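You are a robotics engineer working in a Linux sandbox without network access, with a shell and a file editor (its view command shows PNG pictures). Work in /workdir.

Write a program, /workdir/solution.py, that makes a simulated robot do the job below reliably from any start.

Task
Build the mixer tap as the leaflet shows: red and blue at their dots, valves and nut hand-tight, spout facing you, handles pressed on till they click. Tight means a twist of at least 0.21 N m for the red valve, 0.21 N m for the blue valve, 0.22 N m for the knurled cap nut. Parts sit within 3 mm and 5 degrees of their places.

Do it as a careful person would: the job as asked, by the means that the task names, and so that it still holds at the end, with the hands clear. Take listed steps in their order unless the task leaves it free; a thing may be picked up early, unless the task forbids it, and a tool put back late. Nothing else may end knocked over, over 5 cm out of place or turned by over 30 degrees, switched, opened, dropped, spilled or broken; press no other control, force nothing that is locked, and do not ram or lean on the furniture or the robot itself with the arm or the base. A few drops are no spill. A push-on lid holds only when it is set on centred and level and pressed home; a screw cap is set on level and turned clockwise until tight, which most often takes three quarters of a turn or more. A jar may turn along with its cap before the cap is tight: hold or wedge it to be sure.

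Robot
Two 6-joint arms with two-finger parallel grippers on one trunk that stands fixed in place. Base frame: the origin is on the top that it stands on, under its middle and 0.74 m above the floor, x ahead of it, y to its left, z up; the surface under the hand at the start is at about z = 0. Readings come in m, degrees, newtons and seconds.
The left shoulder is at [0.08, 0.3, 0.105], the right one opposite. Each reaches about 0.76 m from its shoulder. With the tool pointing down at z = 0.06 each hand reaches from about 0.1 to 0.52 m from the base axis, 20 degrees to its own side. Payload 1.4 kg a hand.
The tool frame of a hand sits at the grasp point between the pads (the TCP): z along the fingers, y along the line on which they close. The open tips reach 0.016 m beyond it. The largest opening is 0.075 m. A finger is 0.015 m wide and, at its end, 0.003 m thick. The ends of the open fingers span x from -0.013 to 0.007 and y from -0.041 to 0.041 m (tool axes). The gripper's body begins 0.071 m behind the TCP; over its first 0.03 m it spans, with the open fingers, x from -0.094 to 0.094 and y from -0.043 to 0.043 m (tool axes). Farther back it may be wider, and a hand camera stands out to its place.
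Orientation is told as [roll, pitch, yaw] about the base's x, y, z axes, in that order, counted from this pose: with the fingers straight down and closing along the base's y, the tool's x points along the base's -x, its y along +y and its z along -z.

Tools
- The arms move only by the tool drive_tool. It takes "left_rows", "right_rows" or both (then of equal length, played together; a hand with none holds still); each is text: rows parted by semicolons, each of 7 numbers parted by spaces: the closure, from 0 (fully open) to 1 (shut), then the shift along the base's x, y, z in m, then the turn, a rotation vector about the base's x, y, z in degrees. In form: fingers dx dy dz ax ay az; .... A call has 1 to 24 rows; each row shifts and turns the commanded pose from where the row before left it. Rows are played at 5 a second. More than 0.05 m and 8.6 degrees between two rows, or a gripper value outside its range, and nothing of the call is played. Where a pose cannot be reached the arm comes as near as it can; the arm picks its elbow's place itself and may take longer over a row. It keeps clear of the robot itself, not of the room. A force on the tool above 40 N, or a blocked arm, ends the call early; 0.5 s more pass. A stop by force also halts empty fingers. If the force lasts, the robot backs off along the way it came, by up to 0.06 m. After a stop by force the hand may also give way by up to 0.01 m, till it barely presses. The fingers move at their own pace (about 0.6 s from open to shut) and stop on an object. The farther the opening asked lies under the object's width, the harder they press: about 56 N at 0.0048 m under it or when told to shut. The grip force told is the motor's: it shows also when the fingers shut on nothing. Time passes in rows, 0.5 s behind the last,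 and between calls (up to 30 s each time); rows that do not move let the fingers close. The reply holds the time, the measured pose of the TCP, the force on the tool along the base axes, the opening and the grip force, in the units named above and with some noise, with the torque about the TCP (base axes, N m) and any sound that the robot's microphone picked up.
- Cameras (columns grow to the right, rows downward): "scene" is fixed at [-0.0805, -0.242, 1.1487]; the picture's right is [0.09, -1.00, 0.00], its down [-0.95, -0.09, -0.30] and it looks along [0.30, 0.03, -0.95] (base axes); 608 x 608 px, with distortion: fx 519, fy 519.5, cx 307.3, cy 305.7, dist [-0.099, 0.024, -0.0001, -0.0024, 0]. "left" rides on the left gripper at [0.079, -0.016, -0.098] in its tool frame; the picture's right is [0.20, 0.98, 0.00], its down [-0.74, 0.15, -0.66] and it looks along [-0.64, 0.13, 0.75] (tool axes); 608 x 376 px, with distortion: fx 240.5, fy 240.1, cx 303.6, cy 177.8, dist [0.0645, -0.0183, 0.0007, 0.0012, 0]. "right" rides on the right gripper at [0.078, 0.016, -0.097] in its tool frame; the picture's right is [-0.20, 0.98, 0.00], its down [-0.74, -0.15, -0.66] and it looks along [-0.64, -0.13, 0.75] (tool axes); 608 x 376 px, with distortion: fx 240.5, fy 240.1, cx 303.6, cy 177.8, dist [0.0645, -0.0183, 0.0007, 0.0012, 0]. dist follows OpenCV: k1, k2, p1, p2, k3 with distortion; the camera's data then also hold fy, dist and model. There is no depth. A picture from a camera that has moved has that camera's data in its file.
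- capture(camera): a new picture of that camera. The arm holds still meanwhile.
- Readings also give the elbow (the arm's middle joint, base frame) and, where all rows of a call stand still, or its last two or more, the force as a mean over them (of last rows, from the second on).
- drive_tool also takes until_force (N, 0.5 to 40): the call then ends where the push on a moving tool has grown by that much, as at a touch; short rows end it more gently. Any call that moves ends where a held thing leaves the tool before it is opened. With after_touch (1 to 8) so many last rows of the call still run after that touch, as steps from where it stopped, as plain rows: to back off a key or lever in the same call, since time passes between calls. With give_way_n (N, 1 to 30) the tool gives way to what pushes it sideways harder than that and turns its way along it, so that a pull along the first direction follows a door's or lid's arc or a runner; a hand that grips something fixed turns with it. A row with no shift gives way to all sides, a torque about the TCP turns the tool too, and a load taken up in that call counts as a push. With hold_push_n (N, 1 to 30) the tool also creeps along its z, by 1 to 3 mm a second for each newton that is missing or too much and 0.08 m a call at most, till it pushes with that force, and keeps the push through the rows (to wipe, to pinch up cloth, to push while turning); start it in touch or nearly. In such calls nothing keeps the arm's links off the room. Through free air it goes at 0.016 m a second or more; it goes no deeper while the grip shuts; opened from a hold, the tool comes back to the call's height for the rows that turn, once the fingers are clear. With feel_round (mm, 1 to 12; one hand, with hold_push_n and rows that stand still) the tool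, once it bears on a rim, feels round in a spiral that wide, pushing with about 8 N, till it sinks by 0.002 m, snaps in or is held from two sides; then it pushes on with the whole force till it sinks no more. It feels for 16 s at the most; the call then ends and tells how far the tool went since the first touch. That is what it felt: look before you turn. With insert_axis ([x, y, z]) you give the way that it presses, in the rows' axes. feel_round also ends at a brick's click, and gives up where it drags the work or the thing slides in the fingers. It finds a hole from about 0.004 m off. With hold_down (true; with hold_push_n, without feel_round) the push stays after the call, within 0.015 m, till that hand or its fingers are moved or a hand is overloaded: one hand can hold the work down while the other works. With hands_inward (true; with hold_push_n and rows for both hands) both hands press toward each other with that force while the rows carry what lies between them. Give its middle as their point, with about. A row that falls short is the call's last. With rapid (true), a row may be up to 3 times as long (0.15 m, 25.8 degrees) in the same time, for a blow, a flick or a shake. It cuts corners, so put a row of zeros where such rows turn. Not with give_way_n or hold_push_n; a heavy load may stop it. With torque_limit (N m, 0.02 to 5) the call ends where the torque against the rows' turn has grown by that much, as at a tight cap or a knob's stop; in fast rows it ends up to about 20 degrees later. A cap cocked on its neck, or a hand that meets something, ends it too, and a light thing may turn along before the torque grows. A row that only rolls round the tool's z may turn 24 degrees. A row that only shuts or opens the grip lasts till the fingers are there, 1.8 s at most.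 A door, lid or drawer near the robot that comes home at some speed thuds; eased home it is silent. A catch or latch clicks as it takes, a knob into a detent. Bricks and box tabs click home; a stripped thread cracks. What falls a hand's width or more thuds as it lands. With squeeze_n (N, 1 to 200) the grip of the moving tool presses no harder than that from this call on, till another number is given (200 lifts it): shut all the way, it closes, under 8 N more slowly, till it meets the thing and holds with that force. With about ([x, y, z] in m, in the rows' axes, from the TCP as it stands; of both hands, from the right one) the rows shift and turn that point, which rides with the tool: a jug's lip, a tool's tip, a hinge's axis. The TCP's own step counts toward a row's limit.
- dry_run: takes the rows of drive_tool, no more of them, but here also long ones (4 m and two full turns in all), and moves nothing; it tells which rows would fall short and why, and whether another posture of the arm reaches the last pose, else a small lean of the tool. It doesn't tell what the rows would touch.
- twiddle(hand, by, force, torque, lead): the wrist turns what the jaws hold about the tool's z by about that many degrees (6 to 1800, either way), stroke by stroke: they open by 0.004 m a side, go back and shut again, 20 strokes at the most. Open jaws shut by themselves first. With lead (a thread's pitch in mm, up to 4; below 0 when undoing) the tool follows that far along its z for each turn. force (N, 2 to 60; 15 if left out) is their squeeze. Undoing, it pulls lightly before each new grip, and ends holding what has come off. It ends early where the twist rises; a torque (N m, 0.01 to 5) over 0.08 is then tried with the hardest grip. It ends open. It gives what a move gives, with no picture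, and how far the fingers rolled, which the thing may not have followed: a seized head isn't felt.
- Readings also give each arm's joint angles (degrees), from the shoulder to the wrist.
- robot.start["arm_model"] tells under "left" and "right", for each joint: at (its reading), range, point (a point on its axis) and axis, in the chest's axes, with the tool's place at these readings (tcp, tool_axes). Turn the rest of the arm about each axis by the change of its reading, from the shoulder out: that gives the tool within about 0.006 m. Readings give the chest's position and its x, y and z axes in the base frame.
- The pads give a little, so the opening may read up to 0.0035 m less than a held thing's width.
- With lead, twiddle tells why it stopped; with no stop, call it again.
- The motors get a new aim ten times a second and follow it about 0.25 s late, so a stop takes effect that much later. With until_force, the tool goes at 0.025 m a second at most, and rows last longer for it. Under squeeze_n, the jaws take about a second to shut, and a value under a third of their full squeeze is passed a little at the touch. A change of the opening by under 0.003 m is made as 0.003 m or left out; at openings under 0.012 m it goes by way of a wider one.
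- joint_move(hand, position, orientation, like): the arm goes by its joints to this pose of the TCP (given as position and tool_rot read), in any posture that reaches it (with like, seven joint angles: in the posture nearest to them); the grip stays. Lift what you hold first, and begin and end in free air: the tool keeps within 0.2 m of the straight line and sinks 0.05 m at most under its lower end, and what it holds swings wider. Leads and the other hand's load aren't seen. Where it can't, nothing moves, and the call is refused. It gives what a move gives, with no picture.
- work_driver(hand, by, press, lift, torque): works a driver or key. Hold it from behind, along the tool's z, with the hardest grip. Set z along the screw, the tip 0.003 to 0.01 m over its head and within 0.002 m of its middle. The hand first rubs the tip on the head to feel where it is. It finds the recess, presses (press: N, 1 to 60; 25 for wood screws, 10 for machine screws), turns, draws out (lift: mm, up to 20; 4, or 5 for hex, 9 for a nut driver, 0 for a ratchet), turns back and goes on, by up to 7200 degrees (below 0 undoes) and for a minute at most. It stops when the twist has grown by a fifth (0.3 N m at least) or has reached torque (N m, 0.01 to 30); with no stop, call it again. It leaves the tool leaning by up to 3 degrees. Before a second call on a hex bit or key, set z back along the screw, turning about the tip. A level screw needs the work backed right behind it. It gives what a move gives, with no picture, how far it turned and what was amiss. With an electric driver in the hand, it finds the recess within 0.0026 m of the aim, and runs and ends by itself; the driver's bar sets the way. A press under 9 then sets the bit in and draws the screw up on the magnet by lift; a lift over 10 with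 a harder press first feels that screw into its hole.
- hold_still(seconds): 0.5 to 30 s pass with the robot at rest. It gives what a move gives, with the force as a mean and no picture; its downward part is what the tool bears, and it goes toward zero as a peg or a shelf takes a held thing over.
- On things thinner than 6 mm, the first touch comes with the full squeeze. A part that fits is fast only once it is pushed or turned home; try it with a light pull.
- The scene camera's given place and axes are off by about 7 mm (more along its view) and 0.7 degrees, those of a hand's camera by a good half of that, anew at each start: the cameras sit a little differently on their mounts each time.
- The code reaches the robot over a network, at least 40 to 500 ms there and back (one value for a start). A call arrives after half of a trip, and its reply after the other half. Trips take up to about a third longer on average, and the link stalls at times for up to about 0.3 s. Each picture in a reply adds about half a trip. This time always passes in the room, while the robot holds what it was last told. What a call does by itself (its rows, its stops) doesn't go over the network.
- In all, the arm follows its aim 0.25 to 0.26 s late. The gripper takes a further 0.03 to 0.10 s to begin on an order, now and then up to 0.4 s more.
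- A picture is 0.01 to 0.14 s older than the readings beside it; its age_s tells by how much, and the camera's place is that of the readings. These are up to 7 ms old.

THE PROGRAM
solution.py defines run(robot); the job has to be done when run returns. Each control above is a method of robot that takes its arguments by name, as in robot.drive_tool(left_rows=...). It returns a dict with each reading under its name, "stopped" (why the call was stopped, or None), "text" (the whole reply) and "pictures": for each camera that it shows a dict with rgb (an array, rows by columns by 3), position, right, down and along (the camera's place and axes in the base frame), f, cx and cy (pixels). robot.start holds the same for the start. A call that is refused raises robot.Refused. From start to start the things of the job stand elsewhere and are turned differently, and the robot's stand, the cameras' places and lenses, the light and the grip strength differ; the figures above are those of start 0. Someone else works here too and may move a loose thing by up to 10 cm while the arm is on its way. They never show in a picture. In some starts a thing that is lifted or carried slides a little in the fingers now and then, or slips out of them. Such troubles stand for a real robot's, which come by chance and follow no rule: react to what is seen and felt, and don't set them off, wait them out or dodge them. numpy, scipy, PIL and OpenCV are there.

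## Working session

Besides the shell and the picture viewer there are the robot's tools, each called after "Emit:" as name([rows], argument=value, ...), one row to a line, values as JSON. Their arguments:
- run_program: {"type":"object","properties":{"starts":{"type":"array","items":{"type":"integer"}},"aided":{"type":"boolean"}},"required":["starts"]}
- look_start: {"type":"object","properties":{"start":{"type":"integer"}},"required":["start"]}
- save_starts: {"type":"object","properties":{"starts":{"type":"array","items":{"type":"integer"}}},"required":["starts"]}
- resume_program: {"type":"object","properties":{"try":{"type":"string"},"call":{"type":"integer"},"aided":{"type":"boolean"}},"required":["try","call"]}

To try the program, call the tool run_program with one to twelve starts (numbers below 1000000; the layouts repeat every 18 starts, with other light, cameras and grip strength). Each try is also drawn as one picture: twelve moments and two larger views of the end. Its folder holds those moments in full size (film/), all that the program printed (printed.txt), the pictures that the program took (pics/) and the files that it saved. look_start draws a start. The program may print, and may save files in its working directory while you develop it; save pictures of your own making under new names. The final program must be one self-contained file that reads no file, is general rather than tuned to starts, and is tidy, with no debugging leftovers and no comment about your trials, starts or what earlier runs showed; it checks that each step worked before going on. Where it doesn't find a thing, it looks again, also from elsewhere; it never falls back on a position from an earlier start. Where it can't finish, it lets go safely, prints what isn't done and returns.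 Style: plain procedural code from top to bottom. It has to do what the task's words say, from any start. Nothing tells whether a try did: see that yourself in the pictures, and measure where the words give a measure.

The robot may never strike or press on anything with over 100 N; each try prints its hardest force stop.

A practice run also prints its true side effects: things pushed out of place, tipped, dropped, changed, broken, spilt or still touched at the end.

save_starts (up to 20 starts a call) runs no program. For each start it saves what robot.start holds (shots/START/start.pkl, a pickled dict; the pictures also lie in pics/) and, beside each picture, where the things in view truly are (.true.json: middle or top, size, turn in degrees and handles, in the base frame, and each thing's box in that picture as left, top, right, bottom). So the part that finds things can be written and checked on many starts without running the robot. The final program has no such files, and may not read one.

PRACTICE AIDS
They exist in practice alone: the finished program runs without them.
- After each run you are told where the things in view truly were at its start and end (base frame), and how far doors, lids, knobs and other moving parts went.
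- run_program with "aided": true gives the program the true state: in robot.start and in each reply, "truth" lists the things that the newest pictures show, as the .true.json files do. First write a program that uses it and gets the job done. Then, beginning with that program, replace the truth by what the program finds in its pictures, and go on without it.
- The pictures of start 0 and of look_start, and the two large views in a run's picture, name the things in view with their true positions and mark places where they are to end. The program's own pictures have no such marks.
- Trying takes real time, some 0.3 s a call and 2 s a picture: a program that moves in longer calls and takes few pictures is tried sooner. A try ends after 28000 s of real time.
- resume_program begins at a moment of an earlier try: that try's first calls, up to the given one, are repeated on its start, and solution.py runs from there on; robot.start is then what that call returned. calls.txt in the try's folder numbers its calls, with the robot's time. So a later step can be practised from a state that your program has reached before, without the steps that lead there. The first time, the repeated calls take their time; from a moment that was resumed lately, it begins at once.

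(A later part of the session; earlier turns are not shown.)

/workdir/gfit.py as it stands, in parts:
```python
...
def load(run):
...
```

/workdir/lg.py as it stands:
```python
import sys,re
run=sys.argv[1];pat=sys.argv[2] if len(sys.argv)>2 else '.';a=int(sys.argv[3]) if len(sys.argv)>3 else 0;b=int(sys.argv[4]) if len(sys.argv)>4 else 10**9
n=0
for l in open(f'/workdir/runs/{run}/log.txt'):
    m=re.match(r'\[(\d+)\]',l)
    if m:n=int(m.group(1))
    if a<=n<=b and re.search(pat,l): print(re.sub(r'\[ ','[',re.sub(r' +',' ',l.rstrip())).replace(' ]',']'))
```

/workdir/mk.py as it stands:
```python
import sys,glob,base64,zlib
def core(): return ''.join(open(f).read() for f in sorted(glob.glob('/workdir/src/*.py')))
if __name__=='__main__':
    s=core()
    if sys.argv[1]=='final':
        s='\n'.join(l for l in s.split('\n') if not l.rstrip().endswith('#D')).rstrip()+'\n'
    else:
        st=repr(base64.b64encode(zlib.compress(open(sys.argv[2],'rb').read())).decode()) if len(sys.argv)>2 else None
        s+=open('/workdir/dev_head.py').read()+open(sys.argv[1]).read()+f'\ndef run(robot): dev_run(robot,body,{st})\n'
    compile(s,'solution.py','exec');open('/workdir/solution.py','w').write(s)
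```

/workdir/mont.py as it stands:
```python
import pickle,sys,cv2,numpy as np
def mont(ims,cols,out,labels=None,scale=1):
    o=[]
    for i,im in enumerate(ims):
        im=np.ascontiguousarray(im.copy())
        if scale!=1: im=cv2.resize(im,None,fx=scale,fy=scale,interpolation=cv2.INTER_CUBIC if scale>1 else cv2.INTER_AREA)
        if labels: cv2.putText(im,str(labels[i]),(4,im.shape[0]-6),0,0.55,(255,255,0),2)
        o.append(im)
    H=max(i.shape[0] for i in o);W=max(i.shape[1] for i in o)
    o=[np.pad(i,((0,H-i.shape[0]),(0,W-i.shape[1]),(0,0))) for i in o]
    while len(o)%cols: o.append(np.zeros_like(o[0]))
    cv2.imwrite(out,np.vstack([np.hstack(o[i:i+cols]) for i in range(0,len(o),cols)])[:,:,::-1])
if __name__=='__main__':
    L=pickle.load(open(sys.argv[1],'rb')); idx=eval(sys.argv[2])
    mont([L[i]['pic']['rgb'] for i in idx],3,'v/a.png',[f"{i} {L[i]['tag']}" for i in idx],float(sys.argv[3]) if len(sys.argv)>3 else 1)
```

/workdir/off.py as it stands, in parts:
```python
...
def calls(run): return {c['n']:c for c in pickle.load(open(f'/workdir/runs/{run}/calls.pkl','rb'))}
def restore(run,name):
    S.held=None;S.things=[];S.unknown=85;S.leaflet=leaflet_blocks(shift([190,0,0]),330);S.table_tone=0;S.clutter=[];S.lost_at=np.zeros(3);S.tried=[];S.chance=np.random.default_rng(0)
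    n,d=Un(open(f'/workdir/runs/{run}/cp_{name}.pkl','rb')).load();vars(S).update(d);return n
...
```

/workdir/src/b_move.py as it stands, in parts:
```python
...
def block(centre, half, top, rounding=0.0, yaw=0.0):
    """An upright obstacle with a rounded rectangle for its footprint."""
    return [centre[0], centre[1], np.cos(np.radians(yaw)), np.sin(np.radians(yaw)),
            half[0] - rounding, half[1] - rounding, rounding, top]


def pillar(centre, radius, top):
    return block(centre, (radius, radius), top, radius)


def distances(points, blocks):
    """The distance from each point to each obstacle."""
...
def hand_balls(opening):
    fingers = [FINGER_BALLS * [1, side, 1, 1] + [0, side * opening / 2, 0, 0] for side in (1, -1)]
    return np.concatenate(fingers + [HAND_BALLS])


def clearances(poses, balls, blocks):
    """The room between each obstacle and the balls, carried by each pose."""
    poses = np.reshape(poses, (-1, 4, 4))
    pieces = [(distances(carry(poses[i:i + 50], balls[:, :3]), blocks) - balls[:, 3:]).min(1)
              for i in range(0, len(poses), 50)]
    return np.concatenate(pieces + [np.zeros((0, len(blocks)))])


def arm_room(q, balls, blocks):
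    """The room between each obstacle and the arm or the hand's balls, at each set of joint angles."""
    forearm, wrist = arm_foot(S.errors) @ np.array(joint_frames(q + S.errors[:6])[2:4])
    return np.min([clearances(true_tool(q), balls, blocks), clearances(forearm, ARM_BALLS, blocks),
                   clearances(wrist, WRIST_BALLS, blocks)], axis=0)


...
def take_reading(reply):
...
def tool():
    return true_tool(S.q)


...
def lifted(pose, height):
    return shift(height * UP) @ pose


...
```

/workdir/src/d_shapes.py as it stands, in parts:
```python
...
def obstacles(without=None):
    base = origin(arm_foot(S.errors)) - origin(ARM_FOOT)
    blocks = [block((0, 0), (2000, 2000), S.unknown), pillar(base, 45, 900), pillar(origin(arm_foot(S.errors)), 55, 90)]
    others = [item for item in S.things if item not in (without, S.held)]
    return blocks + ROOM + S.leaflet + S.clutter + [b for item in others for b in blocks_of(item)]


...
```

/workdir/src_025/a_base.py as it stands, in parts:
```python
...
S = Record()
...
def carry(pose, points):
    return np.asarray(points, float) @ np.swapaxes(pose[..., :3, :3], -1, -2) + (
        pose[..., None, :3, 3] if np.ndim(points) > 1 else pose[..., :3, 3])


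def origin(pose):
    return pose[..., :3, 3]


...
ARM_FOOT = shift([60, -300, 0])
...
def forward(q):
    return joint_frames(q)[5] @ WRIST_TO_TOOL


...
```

View /workdir/v/a.png

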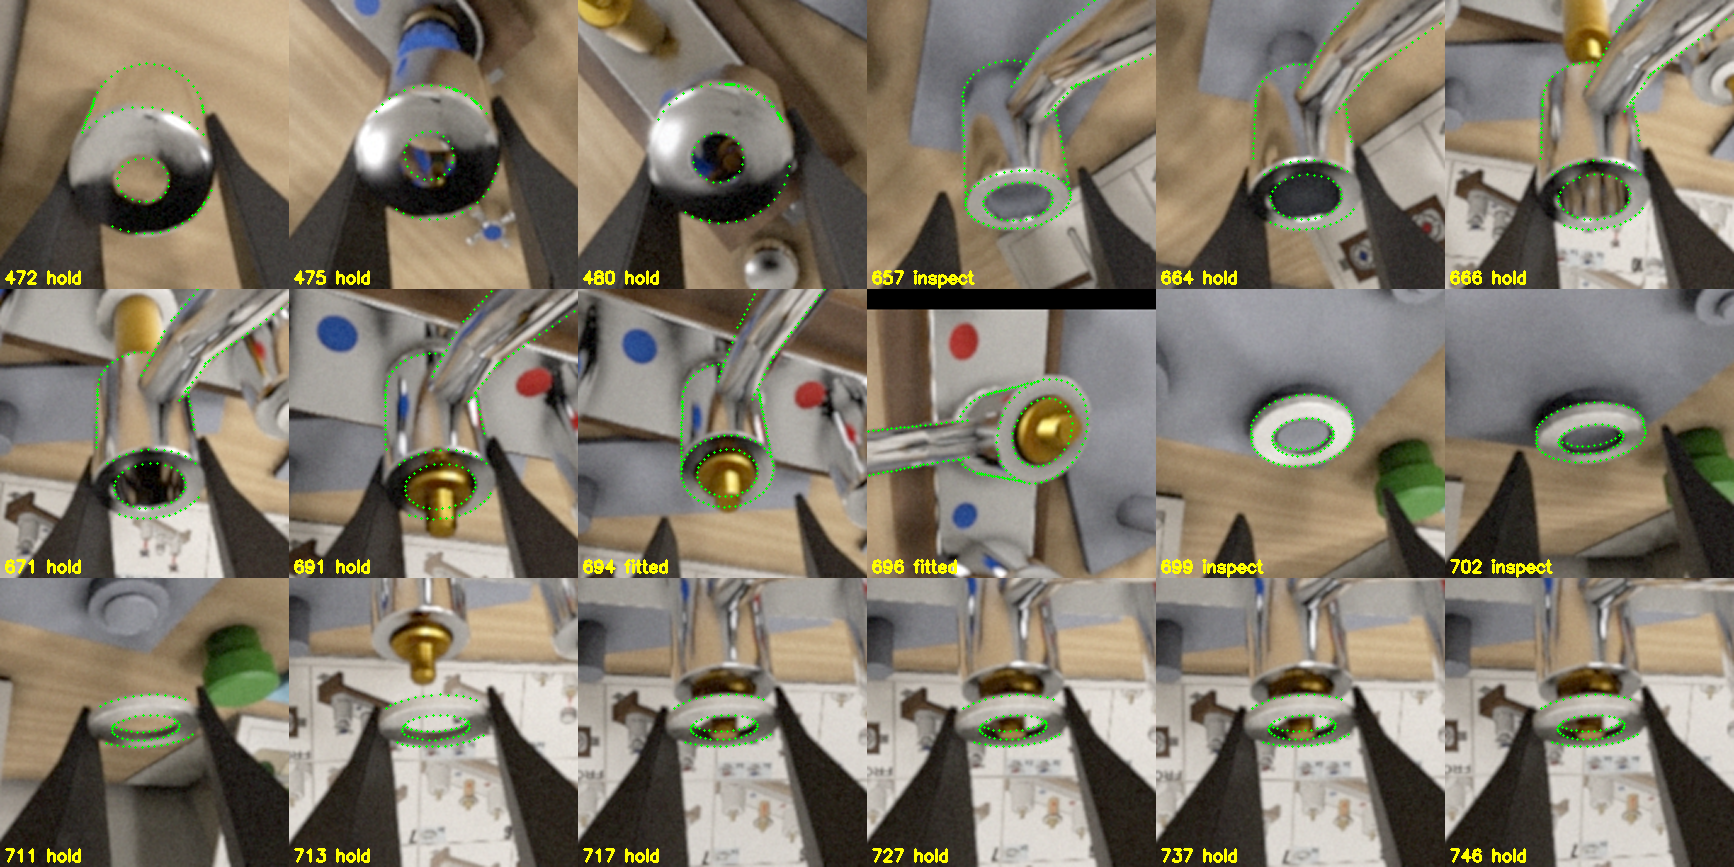

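```bash
cd /workdir && export OMP_NUM_THREADS=1 && python lg.py 027_start32 'settle|lower|stopped' 712 746 | cut -c1-100 | head -16; cat > x.py <<'E'
exec(open('off.py').read())
run='027_start32';restore(run,'s10');C=calls(run)
for n in (716,719,721,723,744):
    take_reading(C[n]['reply']);B=obstacles();b=hand_balls(37);T=tool()
    d=distances(carry(T,b[:,:3]),B)-b[:,3:];i,j=np.unravel_index(d.argmin(),d.shape)
    d[:42]=999;i2,j2=np.unravel_index(d.argmin(),d.shape)
    print(n,S.q.round(),origin(T).round(),C[n]['reply']['right_force'],C[n]['reply']['right_moment'],'hand',d.min().round(),b[i2],np.round(B[j2]),'cam',carry(T,[84,16,-107]).round(), 'arm',arm_room(S.q[None],b[-1:],B).min())
E
python x.py
```

```text
[714] settle [-0.25 -1.01 -0.37] [0.4, 0.8, 0.5]
[715] settle [0.73 0.54 2.84] [1.6, 1.1, 2.2]
[716] settle [0.94 -0.05 2.45] [-1.2, 0.7, 2.5]
[718] settle [2.57 0.49 4.15] [-0.5, 0.8, 4.9]
[719] settle [2.5 1.5 3.86] [0.1, -1.1, 6.8]
[720] settle [3.02 0.65 3.73] [-0.9, -1.6, 7.9]
[721] settle [2.89 1.05 3.62] [-1.2, -1.4, 8.0]
[722] lower 3.0 0.2 [-1.1, -1.6, 10.1]
[723] lower 6.0 0.43 [-2.0, -0.8, 12.7]
[725] settle [3.1 0.85 1.31] [-1.9, -0.1, 7.4]
[726] settle [3.06 0.85 1.29] [-0.8, -0.3, 7.6]
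[728] settle [3.43 1.16 3.6] [-0.5, -0.3, 8.4]
[729] settle [3.44 0.84 3.39] [-0.4, 0.6, 10.6]
[730] settle [3.19 0.96 3.34] [-0.3, -0.3, 11.1]
[731] settle [3.24 0.84 3.19] [-0.4, -1.0, 13.1]
[732] lower 3.0 0.19 [-0.2, -1.2, 14.9]
716 [ 22. -11. 116.  45.  96.  -2.] [ -3.  -2. 133.] [-1.2, 0.7, 2.5] [-0.01, 0.05, 0.02] hand 32.0 [  84.   16. -107.   20.] [-110.    3.   -1.    0.   11.    7.    0.  136.] cam [-128.  -27.  182.] arm 32.06084060668945
719 [ 22. -12. 117.  44.  96.  -2.] [ -3.  -0. 132.] [0.1, -1.1, 6.8] [0.13, 0.09, 0.09] hand 29.0 [  84.   16. -107.   20.] [-110.    3.   -1.    0.   11.    7.    0.  136.] cam [-129.  -27.  179.] arm 29.247173309326172
721 [ 22. -12. 117.  44.  96.  -2.] [ -3.  -1. 132.] [-1.2, -1.4, 8.0] [0.14, 0.08, 0.03] hand 29.0 [  84.   16. -107.   20.] [-110.    3.   -1.    0.   11.    7.    0.  136.] cam [-129.  -26.  179.] arm 29.14980697631836
723 [ 22. -12. 117.  44.  96.  -2.] [ -2.  -1. 131.] [-2.0, -0.8, 12.7] [0.17, 0.11, 0.04] hand 28.0 [  84.   16. -107.   20.] [-110.    3.   -1.    0.   11.    7.    0.  136.] cam [-129.  -26.  178.] arm 27.644756317138672
744 [ 22. -11. 117.  44.  96.  -2.] [ -3.   0. 127.] [-2.2, -2.1, 20.0] [0.35, 0.14, 0.06] hand 26.0 [  84.   16. -107.   20.] [-110.    3.   -1.    0.   11.    7.    0.  136.] cam [-128.  -25.  176.] arm 25.751285552978516
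```

```bash
cd /workdir && cat > x.py <<'E'
import sys,re,glob,numpy as np
num=lambda t:[float(x) for x in re.findall(r'-?\d+\.?\d*(?:e-?\d+)?',t)]
R=[]
for f in sorted(glob.glob('runs/027_*/log.txt')):
    s=f.split('start')[1].split('/')[0];e=None
    for l in open(f):
        b=l.split('] ',1)[-1].strip()
        if b.startswith('take'): e=dict(s=s,name=b[5:].split(' lean')[0],lean=num(b)[0],ins=[],hold=[],n=l.split(']')[0][1:])
        if e is None: continue
        if b.startswith('inspect'): e['ins'].append(num(b))
        if b.startswith('settle') and 'grip' not in e: e['F']=num(b)
        if b.startswith('gripped'): e['grip']=num(b)
        if b.startswith('hold'): e['hold'].append(num(b))
        if b.startswith('HELD'): e['h']=num(b);R.append(e);e=None
for e in sorted(R,key=lambda e:e['name']):
    if 'ring' in e['name'] or 'washer' in e['name']:
        print(e['s'],e['n'],e['name'],'lean %2d'%e['lean'],'insp z %4.1f %4.1f'%(e['ins'][0][-1],e['ins'][1][-1]),'Fz %4.1f'%e['F'][-1],'open %.1f y %4.1f'%(e['grip'][0],e['grip'][3]),'| swing %5.1f perp %4.1f along %4.1f'%(e['hold'][0][4],e['hold'][0][6],e['hold'][0][8]),'| ray err %4.1f tilt %d/%d'%(e['h'][3],e['h'][4],e['h'][5]))
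E
python x.py
```

```text
19 985 large ring lean 10 insp z  0.8 -0.5 Fz  0.5 open 36.9 y  0.9 | swing  -1.6 perp -2.4 along  0.2 | ray err  2.4 tilt 2/3
19 1075 large ring lean 15 insp z  1.4  0.1 Fz -0.8 open 36.3 y  0.4 | swing  -0.6 perp -0.9 along -0.1 | ray err  2.3 tilt 1/2
25 528 large ring lean 20 insp z -0.2 -0.1 Fz  0.3 open 37.2 y  0.4 | swing  -0.6 perp -2.7 along -0.8 | ray err  2.0 tilt 1/0
25 600 large ring lean 25 insp z -0.5  0.3 Fz -0.5 open 35.4 y  0.3 | swing   0.2 perp  3.9 along  0.3 | ray err  0.1 tilt 1/2
32 616 large ring lean 25 insp z -2.7 -1.0 Fz  0.6 open 37.2 y  0.4 | swing  -0.3 perp -1.6 along -0.1 | ray err  1.0 tilt 1/1
32 696 large ring lean 30 insp z -3.3 -1.0 Fz -0.1 open 37.1 y -0.5 | swing  -0.3 perp -3.8 along  0.3 | ray err  0.4 tilt 1/1
33 538 large ring lean 15 insp z -0.0 -0.1 Fz -0.3 open 35.7 y -0.0 | swing  -0.7 perp -0.4 along -0.3 | ray err  0.1 tilt 0/1
33 612 large ring lean 15 insp z -0.0  0.1 Fz  0.0 open 37.1 y  0.0 | swing  -0.7 perp -1.3 along -0.7 | ray err  1.4 tilt 0/1
34 830 large ring lean 30 insp z  0.9  0.2 Fz -0.8 open 37.4 y -0.2 | swing  -0.1 perp -2.5 along -0.3 | ray err -0.8 tilt 0/0
34 907 large ring lean 40 insp z  1.4  0.6 Fz  0.1 open 36.2 y  0.1 | swing  16.0 perp  1.9 along -0.1 | ray err  1.3 tilt 16/16
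35 588 large ring lean 15 insp z  0.1 -0.0 Fz  0.7 open 37.2 y  2.1 | swing  -0.9 perp -0.4 along -0.1 | ray err  0.8 tilt 1/1
35 667 large ring lean 15 insp z  0.3 -0.2 Fz -1.6 open 36.3 y  1.2 | swing  -0.8 perp -2.2 along -0.1 | ray err  1.2 tilt 2/3
38 506 large ring lean 15 insp z  1.0  0.2 Fz  0.6 open 37.0 y -0.2 | swing   0.3 perp -1.2 along -0.3 | ray err -0.1 tilt 0/2
38 582 large ring lean 25 insp z  0.2  1.4 Fz  1.1 open 37.0 y  0.9 | swing  -0.4 perp -3.3 along -0.7 | ray err  1.3 tilt 0/1
39 526 large ring lean 25 insp z -0.3 -0.3 Fz -0.4 open 37.0 y -0.2 | swing  -0.1 perp -2.1 along -0.5 | ray err -0.1 tilt 1/2
39 607 large ring lean 30 insp z -0.1 -0.3 Fz  0.8 open 36.1 y  0.3 | swing  -1.0 perp -1.3 along  0.3 | ray err  0.0 tilt 1/1
19 504 small ring lean 10 insp z  0.2 -0.1 Fz -0.3 open 21.3 y -0.2 | swing  -3.1 perp -3.5 along -0.3 | ray err  4.4 tilt 1/8
19 645 small ring lean 10 insp z  0.4  0.6 Fz  0.7 open 19.8 y  0.2 | swing  -0.4 perp  0.1 along  0.2 | ray err  1.6 tilt 1/2
19 951 small ring lean  5 insp z -0.3  0.0 Fz -0.2 open 20.1 y -0.1 | swing  -1.6 perp  0.7 along -0.2 | ray err  2.8 tilt 1/1
25 456 small ring lean 20 insp z  0.2  0.2 Fz  0.0 open 19.8 y -0.2 | swing  -1.8 perp -1.5 along -0.2 | ray err  1.0 tilt 0/1
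25 495 small ring lean 20 insp z -0.6  1.0 Fz -1.2 open 21.3 y -1.9 | swing  -0.1 perp  1.3 along -0.3 | ray err  1.4 tilt 0/2
32 513 small ring lean 15 insp z -1.1 -0.1 Fz  0.9 open 20.4 y -0.7 | swing  -0.6 perp -2.9 along  0.2 | ray err  1.4 tilt 0/2
32 543 small ring lean 25 insp z -1.4  0.1 Fz  0.4 open 21.1 y  0.1 | swing   0.2 perp -1.7 along -0.0 | ray err -2.2 tilt 1/1
33 481 small ring lean 15 insp z  0.2  0.3 Fz -0.9 open 20.1 y -0.8 | swing  -1.2 perp -1.9 along  0.0 | ray err  1.1 tilt 0/2
33 509 small ring lean 15 insp z  0.6  0.2 Fz -0.4 open 20.7 y -0.5 | swing  -0.2 perp -0.1 along  0.1 | ray err  1.8 tilt 1/2
34 502 small ring lean 30 insp z  0.9  0.5 Fz -0.4 open 21.2 y -0.4 | swing   0.1 perp -0.6 along -0.4 | ray err  1.6 tilt 1/1
34 569 small ring lean 35 insp z  0.4  1.8 Fz  0.0 open 20.0 y -0.1 | swing  19.2 perp -2.2 along  0.7 | ray err  4.0 tilt 0/19
34 795 small ring lean 10 insp z -0.5 -0.8 Fz  8.4 open 20.0 y  0.1 | swing  -1.9 perp  1.0 along -0.7 | ray err  3.3 tilt 1/0
35 522 small ring lean 15 insp z -0.2  0.4 Fz -0.1 open 19.8 y  0.1 | swing  -2.1 perp -2.6 along -0.3 | ray err  0.6 tilt 0/1
35 561 small ring lean 15 insp z  0.3 -0.3 Fz  0.2 open 20.5 y -0.7 | swing  -1.3 perp -0.8 along  0.1 | ray err  0.8 tilt 1/1
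38 427 small ring lean 15 insp z  0.6 -0.1 Fz  0.5 open 20.7 y -0.0 | swing   2.2 perp -3.0 along -0.7 | ray err  2.0 tilt 1/15
38 473 small ring lean 15 insp z  0.8  0.2 Fz -0.1 open 20.7 y  0.1 | swing  -2.9 perp -1.3 along -0.1 | ray err  1.4 tilt 1/1
39 461 small ring lean 20 insp z -0.6  0.1 Fz -1.1 open 19.8 y -0.9 | swing  -2.0 perp -1.3 along  0.0 | ray err  1.1 tilt 1/6
39 493 small ring lean 25 insp z -0.4  0.7 Fz -1.0 open 21.0 y  0.4 | swing   0.2 perp -2.8 along  0.0 | ray err  0.2 tilt 0/1
19 151 washer lean  5 insp z  1.3  0.5 Fz  0.2 open 33.3 y  0.8 | swing  -2.6 perp -0.2 along  1.4 | ray err -0.0 tilt 0/1
19 190 washer lean 10 insp z  0.9  0.1 Fz  1.4 open 32.7 y -0.3 | swing  -1.7 perp -2.4 along -0.0 | ray err -1.6 tilt 1/2
25 76 washer lean 10 insp z  0.0  0.1 Fz -0.8 open 32.7 y -0.2 | swing  -0.8 perp  1.1 along  0.3 | ray err -0.6 tilt 1/1
25 131 washer lean 10 insp z -0.7  0.2 Fz  0.4 open 33.3 y  1.0 | swing  -0.6 perp -0.8 along  0.5 | ray err -1.0 tilt 0/0
32 101 washer lean 10 insp z  0.4  0.3 Fz -0.1 open 33.0 y -0.4 | swing  -1.6 perp  1.7 along  0.6 | ray err  2.6 tilt 1/0
32 137 washer lean 10 insp z -0.2 -0.2 Fz -0.2 open 33.7 y -0.8 | swing  -1.0 perp -0.1 along  0.8 | ray err  2.0 tilt 0/1
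33 76 washer lean 10 insp z  0.9  0.3 Fz  1.1 open 33.7 y -0.1 | swing  -0.9 perp -0.5 along  0.9 | ray err  0.3 tilt 1/1
33 120 washer lean 10 insp z  0.0 -0.1 Fz  0.5 open 33.3 y -0.5 | swing  -1.0 perp -0.8 along  0.6 | ray err  0.2 tilt 0/0
34 79 washer lean 15 insp z  1.4 -0.1 Fz -0.2 open 33.6 y  0.1 | swing  -2.8 perp -3.6 along  0.3 | ray err  1.8 tilt 0/1
34 115 washer lean 25 insp z  1.4  0.8 Fz  0.1 open 33.1 y  0.1 | swing  -1.2 perp  2.2 along  0.2 | ray err  1.4 tilt 1/0
35 141 washer lean 10 insp z  0.4  0.2 Fz  0.3 open 32.6 y -0.5 | swing  -2.6 perp -1.1 along  0.8 | ray err  0.2 tilt 1/0
35 178 washer lean  5 insp z  1.0  0.2 Fz  0.0 open 33.4 y -0.1 | swing  -3.6 perp  1.4 along  0.3 | ray err -0.2 tilt 1/0
38 79 washer lean 10 insp z  0.8  0.5 Fz  1.1 open 32.9 y  1.0 | swing  -2.5 perp -0.5 along  0.4 | ray err  0.8 tilt 0/0
38 124 washer lean 10 insp z  1.1  0.3 Fz  1.1 open 32.9 y -0.1 | swing  -3.1 perp -2.3 along -0.3 | ray err  1.7 tilt 0/2
39 81 washer lean 15 insp z -1.0  0.1 Fz  0.3 open 32.8 y -0.2 | swing  -0.3 perp -1.6 along  0.3 | ray err  3.6 tilt 1/1
39 116 washer lean 10 insp z  0.7  1.0 Fz  0.3 open 32.9 y  0.0 | swing  -2.3 perp  0.6 along  0.1 | ray err  2.0 tilt 0/2
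```

```bash
cd /workdir && cat >> x.py <<'E'
print()
import collections
D=collections.defaultdict(list)
for e in R: D[e['name'].replace('red ','').replace('blue ','')].append([e['lean'],e['ins'][0][-1],e['ins'][1][-1],e['F'][2],e['hold'][0][4],e['hold'][0][6],e['hold'][0][8],e['h'][3],e['h'][2]])
np.set_printoptions(precision=1,suppress=True,linewidth=200)
for k,v in D.items(): v=np.array(v);print(k,len(v),'lean insp1 insp2 settle swing perp along ray z: med',np.median(v,0),'mad',1.48*np.median(abs(v-np.median(v,0)),0))
E
python x.py | tail -8
```

```text
washer 16 lean insp1 insp2 settle swing perp along ray z: med [10.   0.7  0.2 -0.1 -1.7 -0.5  0.4  0.6 -0.5] mad [0.  0.7 0.2 0.7 1.3 1.6 0.3 1.7 1.2]
valve 16 lean insp1 insp2 settle swing perp along ray z: med [15.   1.1  0.8  0.  -0.3 -0.   0.5  0.4  0.4] mad [70.3  1.   0.5  0.5  1.   0.6  0.8  1.2  0.4]
shroud 16 lean insp1 insp2 settle swing perp along ray z: med [20.  -1.3 -0.1 -0.2  1.4 -0.5 -2.9 -0.5  0.3] mad [0.  0.4 0.4 0.6 0.8 0.4 1.  0.4 0.6]
small ring 18 lean insp1 insp2 settle swing perp along ray z: med [15.   0.2  0.2 -0.1 -0.9 -1.4 -0.1  1.4 -0.5] mad [7.4 0.7 0.4 0.5 1.5 1.8 0.3 0.7 0.5]
large ring 16 lean insp1 insp2 settle swing perp along ray z: med [22.5  0.1 -0.1 -0.2 -0.5 -1.5 -0.1  0.9 -0.1] mad [11.1  0.7  0.4  1.1  0.5  1.5  0.4  1.2  0.7]
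spout 8 lean insp1 insp2 settle swing perp along ray z: med [20.   2.3 -0.1 -0.2 -1.7 -0.1 -0.1  0.5 -0.5] mad [0.  1.2 0.3 0.5 1.9 0.6 1.7 3.2 1.6]
nut 8 lean insp1 insp2 settle swing perp along ray z: med [15.  -0.   0.1 -0.5  0.9 -0.5 -0.5  0.9  0. ] mad [0.  0.5 0.4 0.5 0.4 0.4 0.5 0.6 0.5]
handle 16 lean insp1 insp2 settle swing perp along ray z: med [20.  -0.3 -0.2 -0.3 -0.5 -0.7  0.9  1.5 -1.1] mad [7.4 0.4 0.4 0.7 1.1 0.8 0.9 1.3 0.6]
```

```bash
cd /workdir && export OMP_NUM_THREADS=1 && cat ed.py && cp -r src src_027 && time python hb.py 027 '' 3.5 2>&1 | grep -v look2
```

```text
def sub(f,*pairs):
    p='/workdir/src/'+f+'.py';s=open(p).read()
    for a,b in zip(pairs[::2],pairs[1::2]):
        assert s.count(a)==1,(f,s.count(a),a);s=s.replace(a,b)
    open(p,'w').write(s)
def redef(f,name,new):
    import re
    p='/workdir/src/'+f+'.py';s=open(p).read()
    m=re.search(r'^def %s\(.*?(?=^\S|\Z)'%name,s,re.S|re.M) if False else None
    i=s.index('\ndef %s('%name)+1;m=re.search(r'\n\n\n(?=\S)',s[i:]);j=i+m.start() if m else len(s.rstrip('\n'))
    s=s[:i]+new.strip('\n')+s[j:] if new.strip() else s[:i]+s[j:].lstrip('\n')
    open(p,'w').write(s)
valve      attap n 50 xy med 0.9 p90 2.0 max 2.2 | z 0.6 sd 1.6 | depth 0.6 sd 1.5 | tilt sd 1.3 | failed 0
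handle     attap n 55 xy med 1.2 p90 2.7 max 3.5 | z -1.2 sd 0.7 | depth 1.6 sd 1.3 | tilt sd 1.2 | failed 0
spout      attap n 24 xy med 2.1 p90 3.8 max 8.0 | z -0.5 sd 1.4 | depth 0.9 sd 2.4 | tilt sd 0.9 | failed 0
washer     attap n 54 xy med 0.9 p90 2.1 max 3.0 | z -0.6 sd 1.7 | depth 0.8 sd 1.7 | tilt sd 2.6 | failed 0
shroud     attap n 64 xy med 0.8 p90 1.5 max 1.8 | z 0.3 sd 0.4 | depth -0.5 sd 0.7 | tilt sd 1.3 | failed 0
small ring attap n 79 xy med 1.8 p90 4.1 max 5.9 | z -0.5 sd 1.7 | depth 1.8 sd 1.9 | tilt sd 7.9 | failed 0
large ring attap n 50 xy med 0.9 p90 1.9 max 2.4 | z -0.3 sd 0.8 | depth 1.0 sd 0.9 | tilt sd 0.5 | failed 0
nut        attap n 25 xy med 1.1 p90 1.7 max 2.4 | z 0.6 sd 0.6 | depth 0.5 sd 0.9 | tilt sd 1.1 | failed 0
19 204 4 washer [-2.   1.1 -0.2] 11/1  0.73 0.8 0 [ 0.69 -11.38 -0.62 1.85 0.38 0.66] 32.7 
19 213 5 washer [-2.1  0.9 -0.7] 4/10  0.65 0.69 0 [-0.11 -4.45 0.06 0.51 -0. 0.12] 32.7 
19 517 3 small ring [ 2.8  1.1 -3.3] 1/8  0.5 0.81 0 [-0.76 0.48 0.73 -0.06 -0.15 -0.03] 21.3 
19 519 4 small ring [ 3.2  0.5 -3.7] 1/7  0.52 0.86 0 [-0.6 0.35 0.58 -0.12 -0.11 0.18] 21.3 
19 1035 3 spout [-2.1  3.3 -0.7] 2/3  0.59 0.7 0 [ 2.44 -2.7 0.3 0.08 0.19 0.48] 35.1 
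19 1057 5 spout [ 6.8 -4.2  1.5] 0/1  0.47 0.57 0 [-4.57 1.31 0.5 -0.33 0.27 -0.27] 34.8 
25 579 4 spout [ 0.8  3.4 -1.4] 0/2  0.68 0.82 0 [ 0.23 0.03 0.2 0.08 0.02 -0.13] 35.1 
32 472 1 shroud [  3.4  -0.9 -40.3] 0/0  0.18 0.18 0.34 0.93 [-0.02 0.01 -0.04 4.25 -2.57 0.25] FAILED
34 368 3 shroud [ 0.1 -0.7  0.4] 1/9  0.6 0.71 0 [-0.11 -0.81 0.29 -0.18 0.03 -1.26] 42.0 
34 519 4 small ring [2.5 1.7 1.1] 24/1  0.66 0.56 0 [-0.14 23.98 0.63 -2.18 0.01 0.16] 21.2 
34 527 5 small ring [1.2 1.6 3.7] 2/23  0.62 0.71 0 [-0. -2.74 0.19 -1.41 0.02 -0.09] 21.2 
34 882 3 spout [ 0.1  5.2 -0.5] 1/3  0.67 0.79 0 [0.74 0.21 0.08 0.08 0.03 1.05] 35.4 
38 442 3 small ring [ 2.   0.  -0.7] 2/15  0.52 0.64 0 [-0.49 1.75 0.67 -0.08 -0.12 -0.15] 20.7 
38 445 4 small ring [ 2.   0.3 -1. ] 1/14  0.55 0.7 0 [-0.37 1.72 0.54 -0.2 0.01 -0.01] 20.7 
38 658 1 nut [ -0.9  -2.1 -38.2] 0/0  0.02 0.07 0.14 1.0 [-0. -0. -0. -0.22 0.07 -0.12] FAILED
real	0m34.965s
user	1m4.246s
sys	0m1.377s
```

```bash
cd /workdir && export OMP_NUM_THREADS=1 && cat > x.py <<'E'
exec(open('off.py').read());import re,collections
from scipy.optimize import least_squares
B=[(q,k) for q,k in pickle.load(open('body.pkl','rb')) if k>0 and abs(q[k,0])<105]
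Q=np.array([(q[k]+q[k-1])/2 for q,k in B]);Q=Q[np.isfinite(Q).all(1)]
Q=Q[forward(Q)[:,2,3]<110]
for name,balls in (('all',hand_balls(52)),('nocam',hand_balls(52)[:-1])):
  P=carry(forward(Q),balls[:,:3])+origin(ARM_FOOT)
  def parts(x): return distances(P,[block((x[0],0),(x[1],x[2]),x[3]),pillar((x[6],-300),x[4],x[5])])-balls[:,3:]
  for x0 in ([60,40,410,25,65,130,60],[60,60,420,40,70,200,60]):
    r=least_squares(lambda x:np.r_[parts(x).min((1,2)),(x-x0)*.1],x0,loss='soft_l1',f_scale=4,diff_step=1e-2);d=parts(r.x);m=d.min((1,2))
    print(name,len(Q),r.x.round(),int(r.cost),np.percentile(m,[2,10,25,50,75,90,98]).round(),np.bincount(d.min(1).argmin(1)))
E
python x.py
```

```text
all 389 [136. -10. 484. 100.  52. 128.  56.] 5575 [-11.  -7.  -4.  -0.   5.  12.  21.] [308  81]
all 389 [-55. 158. 422.  35.  59. 123.  69.] 10474 [-27. -15.  -9.  -0.   8.  14.  21.] [108 281]
nocam 389 [147. -10. 513. 107.  66. 121.  44.] 7486 [-12.  -8.  -4.  -0.   6.  15.  29.] [358  31]
nocam 389 [ 35.  70. 422.  43.  83. 115.  52.] 13588 [-26. -16.  -9.  -0.   8.  25.  41.] [106 283]
```

```bash
cd /workdir && export OMP_NUM_THREADS=1 && cat > x.py <<'E'
exec(open('off.py').read());import re
num=lambda t:[float(x) for x in re.findall(r'-?\d+\.?\d*(?:e-?\d+)?',t)]
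for f in sorted(glob.glob('runs/02[57]_*/log.txt')):
    L=[l for l in open(f) if '] take ' in l or 'gripped' in l or "robot's body" in l]
    for a,b in zip(L,L[1:]):
        if '] take' not in a: continue
        v=num(a);q=np.array(v[-6:]);balls=hand_balls(v[-9]+2*v[-7]);T=ARM_FOOT@forward(q);T=np.array([T,lifted(T,25),lifted(T,50)])
        Bk=[block((50,0),(53,422),35),pillar((65,-300),60,123)]
        r=clearances(T,balls,Bk).min(0);r2=clearances(T,balls[:-1],Bk).min(0)
        if r.min()<30 or 'body' in b: print(f[5:16],'FAIL' if 'body' in b else 'ok  ',a.split('take ')[1].split(' cost')[0],q.round(),r.round(),r2.round())
E
python x.py
```

```text
025_start20 ok   blue valve lean 55 [ 67.  -2. 147.  55. 119. -53.] [-1. 36.] [-1. 36.]
025_start20 ok   shroud lean 20 [ 75.   6. 119.  34.  91.   5.] [  8. 133.] [  8. 175.]
025_start20 ok   small ring lean 15 [ 75.  10. 114.  42.  89.  14.] [  4. 143.] [  4. 184.]
025_start20 ok   small ring lean 25 [ 79.  -1. 133.  18.  94.   8.] [ -3. 121.] [ -3. 159.]
025_start20 ok   small ring lean 15 [ 78.   7. 121.  31.  92.   7.] [ -1. 132.] [ -1. 174.]
025_start20 ok   small ring lean 15 [ 78.   7. 121.  32.  92.   7.] [ -0. 132.] [ -0. 173.]
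025_start21 ok   blue valve lean 55 [ 47.  23. 117.  66.  65.  41.] [ 10. 133.] [ 10. 133.]
025_start21 ok   nut lean 15 [-19. -28. 149.  45.  97.  32.] [62. 19.] [68. 41.]
025_start22 ok   blue valve lean 55 [ 43.  20. 121.  66.  67.  40.] [ 13. 113.] [ 13. 113.]
025_start22 ok   shroud lean 20 [-19. -19. 141.  39.  89.   3.] [71. 12.] [112.  54.]
025_start22 ok   shroud lean 20 [-24. -41. 150.  55. 100.  37.] [38.  8.] [38. 12.]
025_start22 ok   nut lean 15 [ 73.   7. 121.  38.  90.   2.] [ 10. 112.] [ 10. 156.]
025_start22 ok   red handle lean 45 [ 10. -39. 161.  16.  73. -15.] [24.  3.] [63. 36.]
025_start23 ok   blue valve lean -45 [ 77. -10. 148.  -1.  91.  -1.] [-16. 101.] [ -2. 133.]
025_start23 ok   shroud lean 30 [  7. -24. 147.  30.  95.   5.] [52. 16.] [97. 55.]
025_start24 ok   red valve lean 40 [119.   8. 144.  65. 123. -34.] [-23.  27.] [-23.  27.]
025_start24 ok   red valve lean 40 [119.   8. 144.  65. 123. -34.] [-23.  27.] [-23.  27.]
025_start24 ok   red valve lean 40 [119.   8. 144.  65. 123. -34.] [-23.  27.] [-23.  27.]
025_start24 ok   red valve lean 40 [119.   8. 144.  65. 123. -34.] [-23.  27.] [-23.  27.]
025_start24 ok   red valve lean 40 [119.   8. 144.  65. 123. -34.] [-23.  27.] [-23.  27.]
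025_start24 ok   red valve lean 40 [119.   8. 144.  65. 123. -34.] [-23.  27.] [-23.  27.]
025_start24 ok   red valve lean 40 [119.   8. 144.  65. 123. -34.] [-23.  27.] [-23.  27.]
025_start26 ok   shroud lean 20 [-17. -39. 152.  52.  99.  35.] [47.  7.] [47. 17.]
025_start28 ok   blue valve lean 75 [ 52.   4. 129.  57.  78.  47.] [ 10. 107.] [ 10. 107.]
025_start28 ok   nut lean 15 [-50. -34. 151.  51. 101.  36.] [5. 9.] [ 5. 24.]
025_start29 ok   red valve lean -45 [ 78. -21. 156.   2.  88.   0.] [-18.  61.] [-18.  93.]
025_start29 ok   blue valve lean -45 [ 48. -18. 154.   0.  88.   0.] [26. 70.] [ 59. 102.]
025_start29 ok   nut lean 20 [ 73. -25. 148.  44. 102.  42.] [-11.  50.] [-11.  55.]
027_start19 ok   red valve lean 80 [ 68.  20. 106.  57.  85.  36.] [ 14. 181.] [ 14. 211.]
027_start19 ok   red handle lean 10 [ 20. -21. 142.  45.  93.  15.] [64. 13.] [99. 49.]
027_start19 ok   blue valve lean 60 [ 77.  26. 109.  68. 107.  -8.] [  4. 102.] [  4. 144.]
027_start19 ok   shroud lean 15 [-76. -31. 145.  47.  97.  24.] [34. 10.] [34. 41.]
027_start19 ok   nut lean 15 [-43. -17. 141.  35.  90.  -2.] [56. 21.] [93. 64.]
027_start25 ok   shroud lean 20 [ 19. -34. 149.  50.  98.  33.] [57. 15.] [77. 34.]
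027_start25 ok   nut lean 15 [-22. -16. 142.  40.  88.   3.] [64.  6.] [102.  49.]
027_start32 ok   red valve lean -45 [ 50. -18. 154.  -2.  92.  -1.] [29. 73.] [ 59. 102.]
027_start32 ok   shroud lean 20 [  6. -20. 142.  39.  90.  -6.] [64.  5.] [106.  48.]
027_start32 FAIL shroud lean 20 [-55. -41. 151.  55. 106.  41.] [-14.   8.] [-14.  13.]
027_start32 FAIL shroud lean 20 [-69. -38. 150.  57.  74. -59.] [ 8. 13.] [ 8. 13.]
027_start32 ok   shroud lean 20 [-55. -37. 150.  58. 109.  61.] [-16.  13.] [-16.  13.]
027_start32 FAIL shroud lean 30 [-81. -38. 153.  39. 106.  23.] [29.  3.] [34. 33.]
027_start32 FAIL shroud lean 35 [-71. -35. 152.  43. 121.  51.] [25. 46.] [25. 49.]
027_start32 ok   shroud lean -15 [-60. -21. 147.  54. 107. -92.] [11. 40.] [11. 40.]
027_start33 ok   washer lean 10 [ 49. -12. 136.  48.  88.  -4.] [53.  8.] [53. 54.]
027_start33 FAIL washer lean 10 [ 29. -19. 141.  50.  88.  -3.] [ 70. -17.] [77. 28.]
027_start33 FAIL washer lean 10 [ 31. -19. 141.  50.  85. -21.] [ 72. -12.] [72. 29.]
027_start33 ok   washer lean 10 [ 32. -19. 141.  52.  82. -39.] [69. 16.] [69. 41.]
027_start33 ok   blue valve lean -45 [-11. -35. 159.  29.  51. -51.] [32. 24.] [64. 42.]
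027_start33 ok   blue handle lean 15 [-58. -23. 144.  47.  82. -32.] [55.  6.] [55. 35.]
027_start34 ok   nut lean 10 [  2. -37. 152.  57.  95.  32.] [36. -1.] [36.  1.]
027_start35 ok   nut lean 30 [-11. -26. 152.  25.  84. -10.] [38.  6.] [84. 46.]
027_start35 ok   red handle lean 20 [-33. -21. 143.  38.  91.   2.] [60.  8.] [93. 50.]
027_start38 ok   red valve lean 50 [ 68.  10. 137.  51. 126. -62.] [ 22. 100.] [ 22. 100.]
027_start38 FAIL nut lean 15 [-79. -33. 151.  50. 100.  40.] [-9. 21.] [-9. 30.]
027_start38 FAIL nut lean 15 [-81. -32. 150.  52.  79. -51.] [-11.  19.] [-11.  28.]
027_start38 FAIL nut lean 15 [-80. -31. 150.  53. 103.  59.] [-10.  28.] [-10.  28.]
027_start38 FAIL nut lean 15 [-82. -30. 149.  56.  76. -71.] [-13.  27.] [-13.  27.]
027_start38 FAIL nut lean 15 [-80. -29. 149.  58. 105.  80.] [-13.  28.] [-13.  28.]
027_start38 FAIL nut lean 5 [-75. -22. 146.  52.  88. -25.] [ -8. -17.] [-8. 14.]
027_start38 FAIL nut lean 10 [-75. -28. 148.  59.  80. -85.] [-15.  29.] [-15.  29.]
027_start38 ok   nut lean 5 [-84. -22. 145.  51.  92.  16.] [  3. -12.] [ 3. 24.]
027_start38 FAIL red handle lean 20 [-48. -29. 147.  48.  76. -45.] [48. 16.] [64. 33.]
027_start39 ok   blue valve lean 55 [ 77.  20. 119.  48. 123. -77.] [ 14. 191.] [ 14. 191.]
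027_start39 ok   shroud lean 20 [-41. -30. 146.  47.  99.  29.] [43. 15.] [43. 41.]
027_start39 ok   nut lean 15 [-18. -26. 148.  46.  97.  32.] [67. 22.] [71. 46.]
```

```bash
cd /workdir && ls && wc -l src/*.py && cat mk.py t9.py
```

```text
ba.py
body.pkl
cal.py
cam.py
d1.py
d2.py
dev_head.py
dev_truth.py
e1.py
ed.py
errfit.py
fd.py
ffit.py
ffit2.py
ffit3.py
ffit4.py
g1.py
g2.py
g3.py
g4.py
g5.py
g6.py
g7.py
g8.py
g9.py
gfit.py
hb.py
kin.py
lg.py
lib0.py
mk.py
mont.py
mv.py
off.py
p1.py
pics
pk.py
runall.sh
runs
s1.py
s2.py
shots
sl.py
sol_027.py
solution.py
src
src_025
src_027
st.py
start0
t.py
t0.py
t1.py
t10.py
t11.py
t2.py
t3.py
t4.py
t5.py
t6.py
t7.py
t8.py
t9.py
truepose.py
v
x.py
  192 src/a_base.py
  203 src/b_move.py
  236 src/c_see.py
  149 src/d_shapes.py
  192 src/e_calib.py
  311 src/f_find.py
  143 src/g_plan.py
  201 src/h_handle.py
  293 src/i_steps.py
  124 src/j_run.py
 2044 total
import sys,glob,base64,zlib
def core(): return ''.join(open(f).read() for f in sorted(glob.glob('/workdir/src/*.py')))
if __name__=='__main__':
    s=core()
    if sys.argv[1]=='final':
        s='\n'.join(l for l in s.split('\n') if not l.rstrip().endswith('#D')).rstrip()+'\n'
    else:
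        st=repr(base64.b64encode(zlib.compress(open(sys.argv[2],'rb').read())).decode()) if len(sys.argv)>2 else None
        s+=open('/workdir/dev_head.py').read()+open(sys.argv[1]).read()+f'\ndef run(robot): dev_run(robot,body,{st})\n'
    compile(s,'solution.py','exec');open('/workdir/solution.py','w').write(s)
def body(robot):
    if not hasattr(S,'q'): begin(robot);get_ready()
    if S.lost_at is None: S.lost_at=np.zeros(3)
    if not hasattr(S,'done'): persist(prepare);S.done=0;checkpoint('prep')
    while S.done<len(STEPS):
        job=STEPS[S.done];note('=== STEP',S.done,job.kind.name)
        persist(fit_part,job);S.done+=1;checkpoint('s%d'%S.done)
    persist(keep_spout_aimed);persist(park);print('all done')
```

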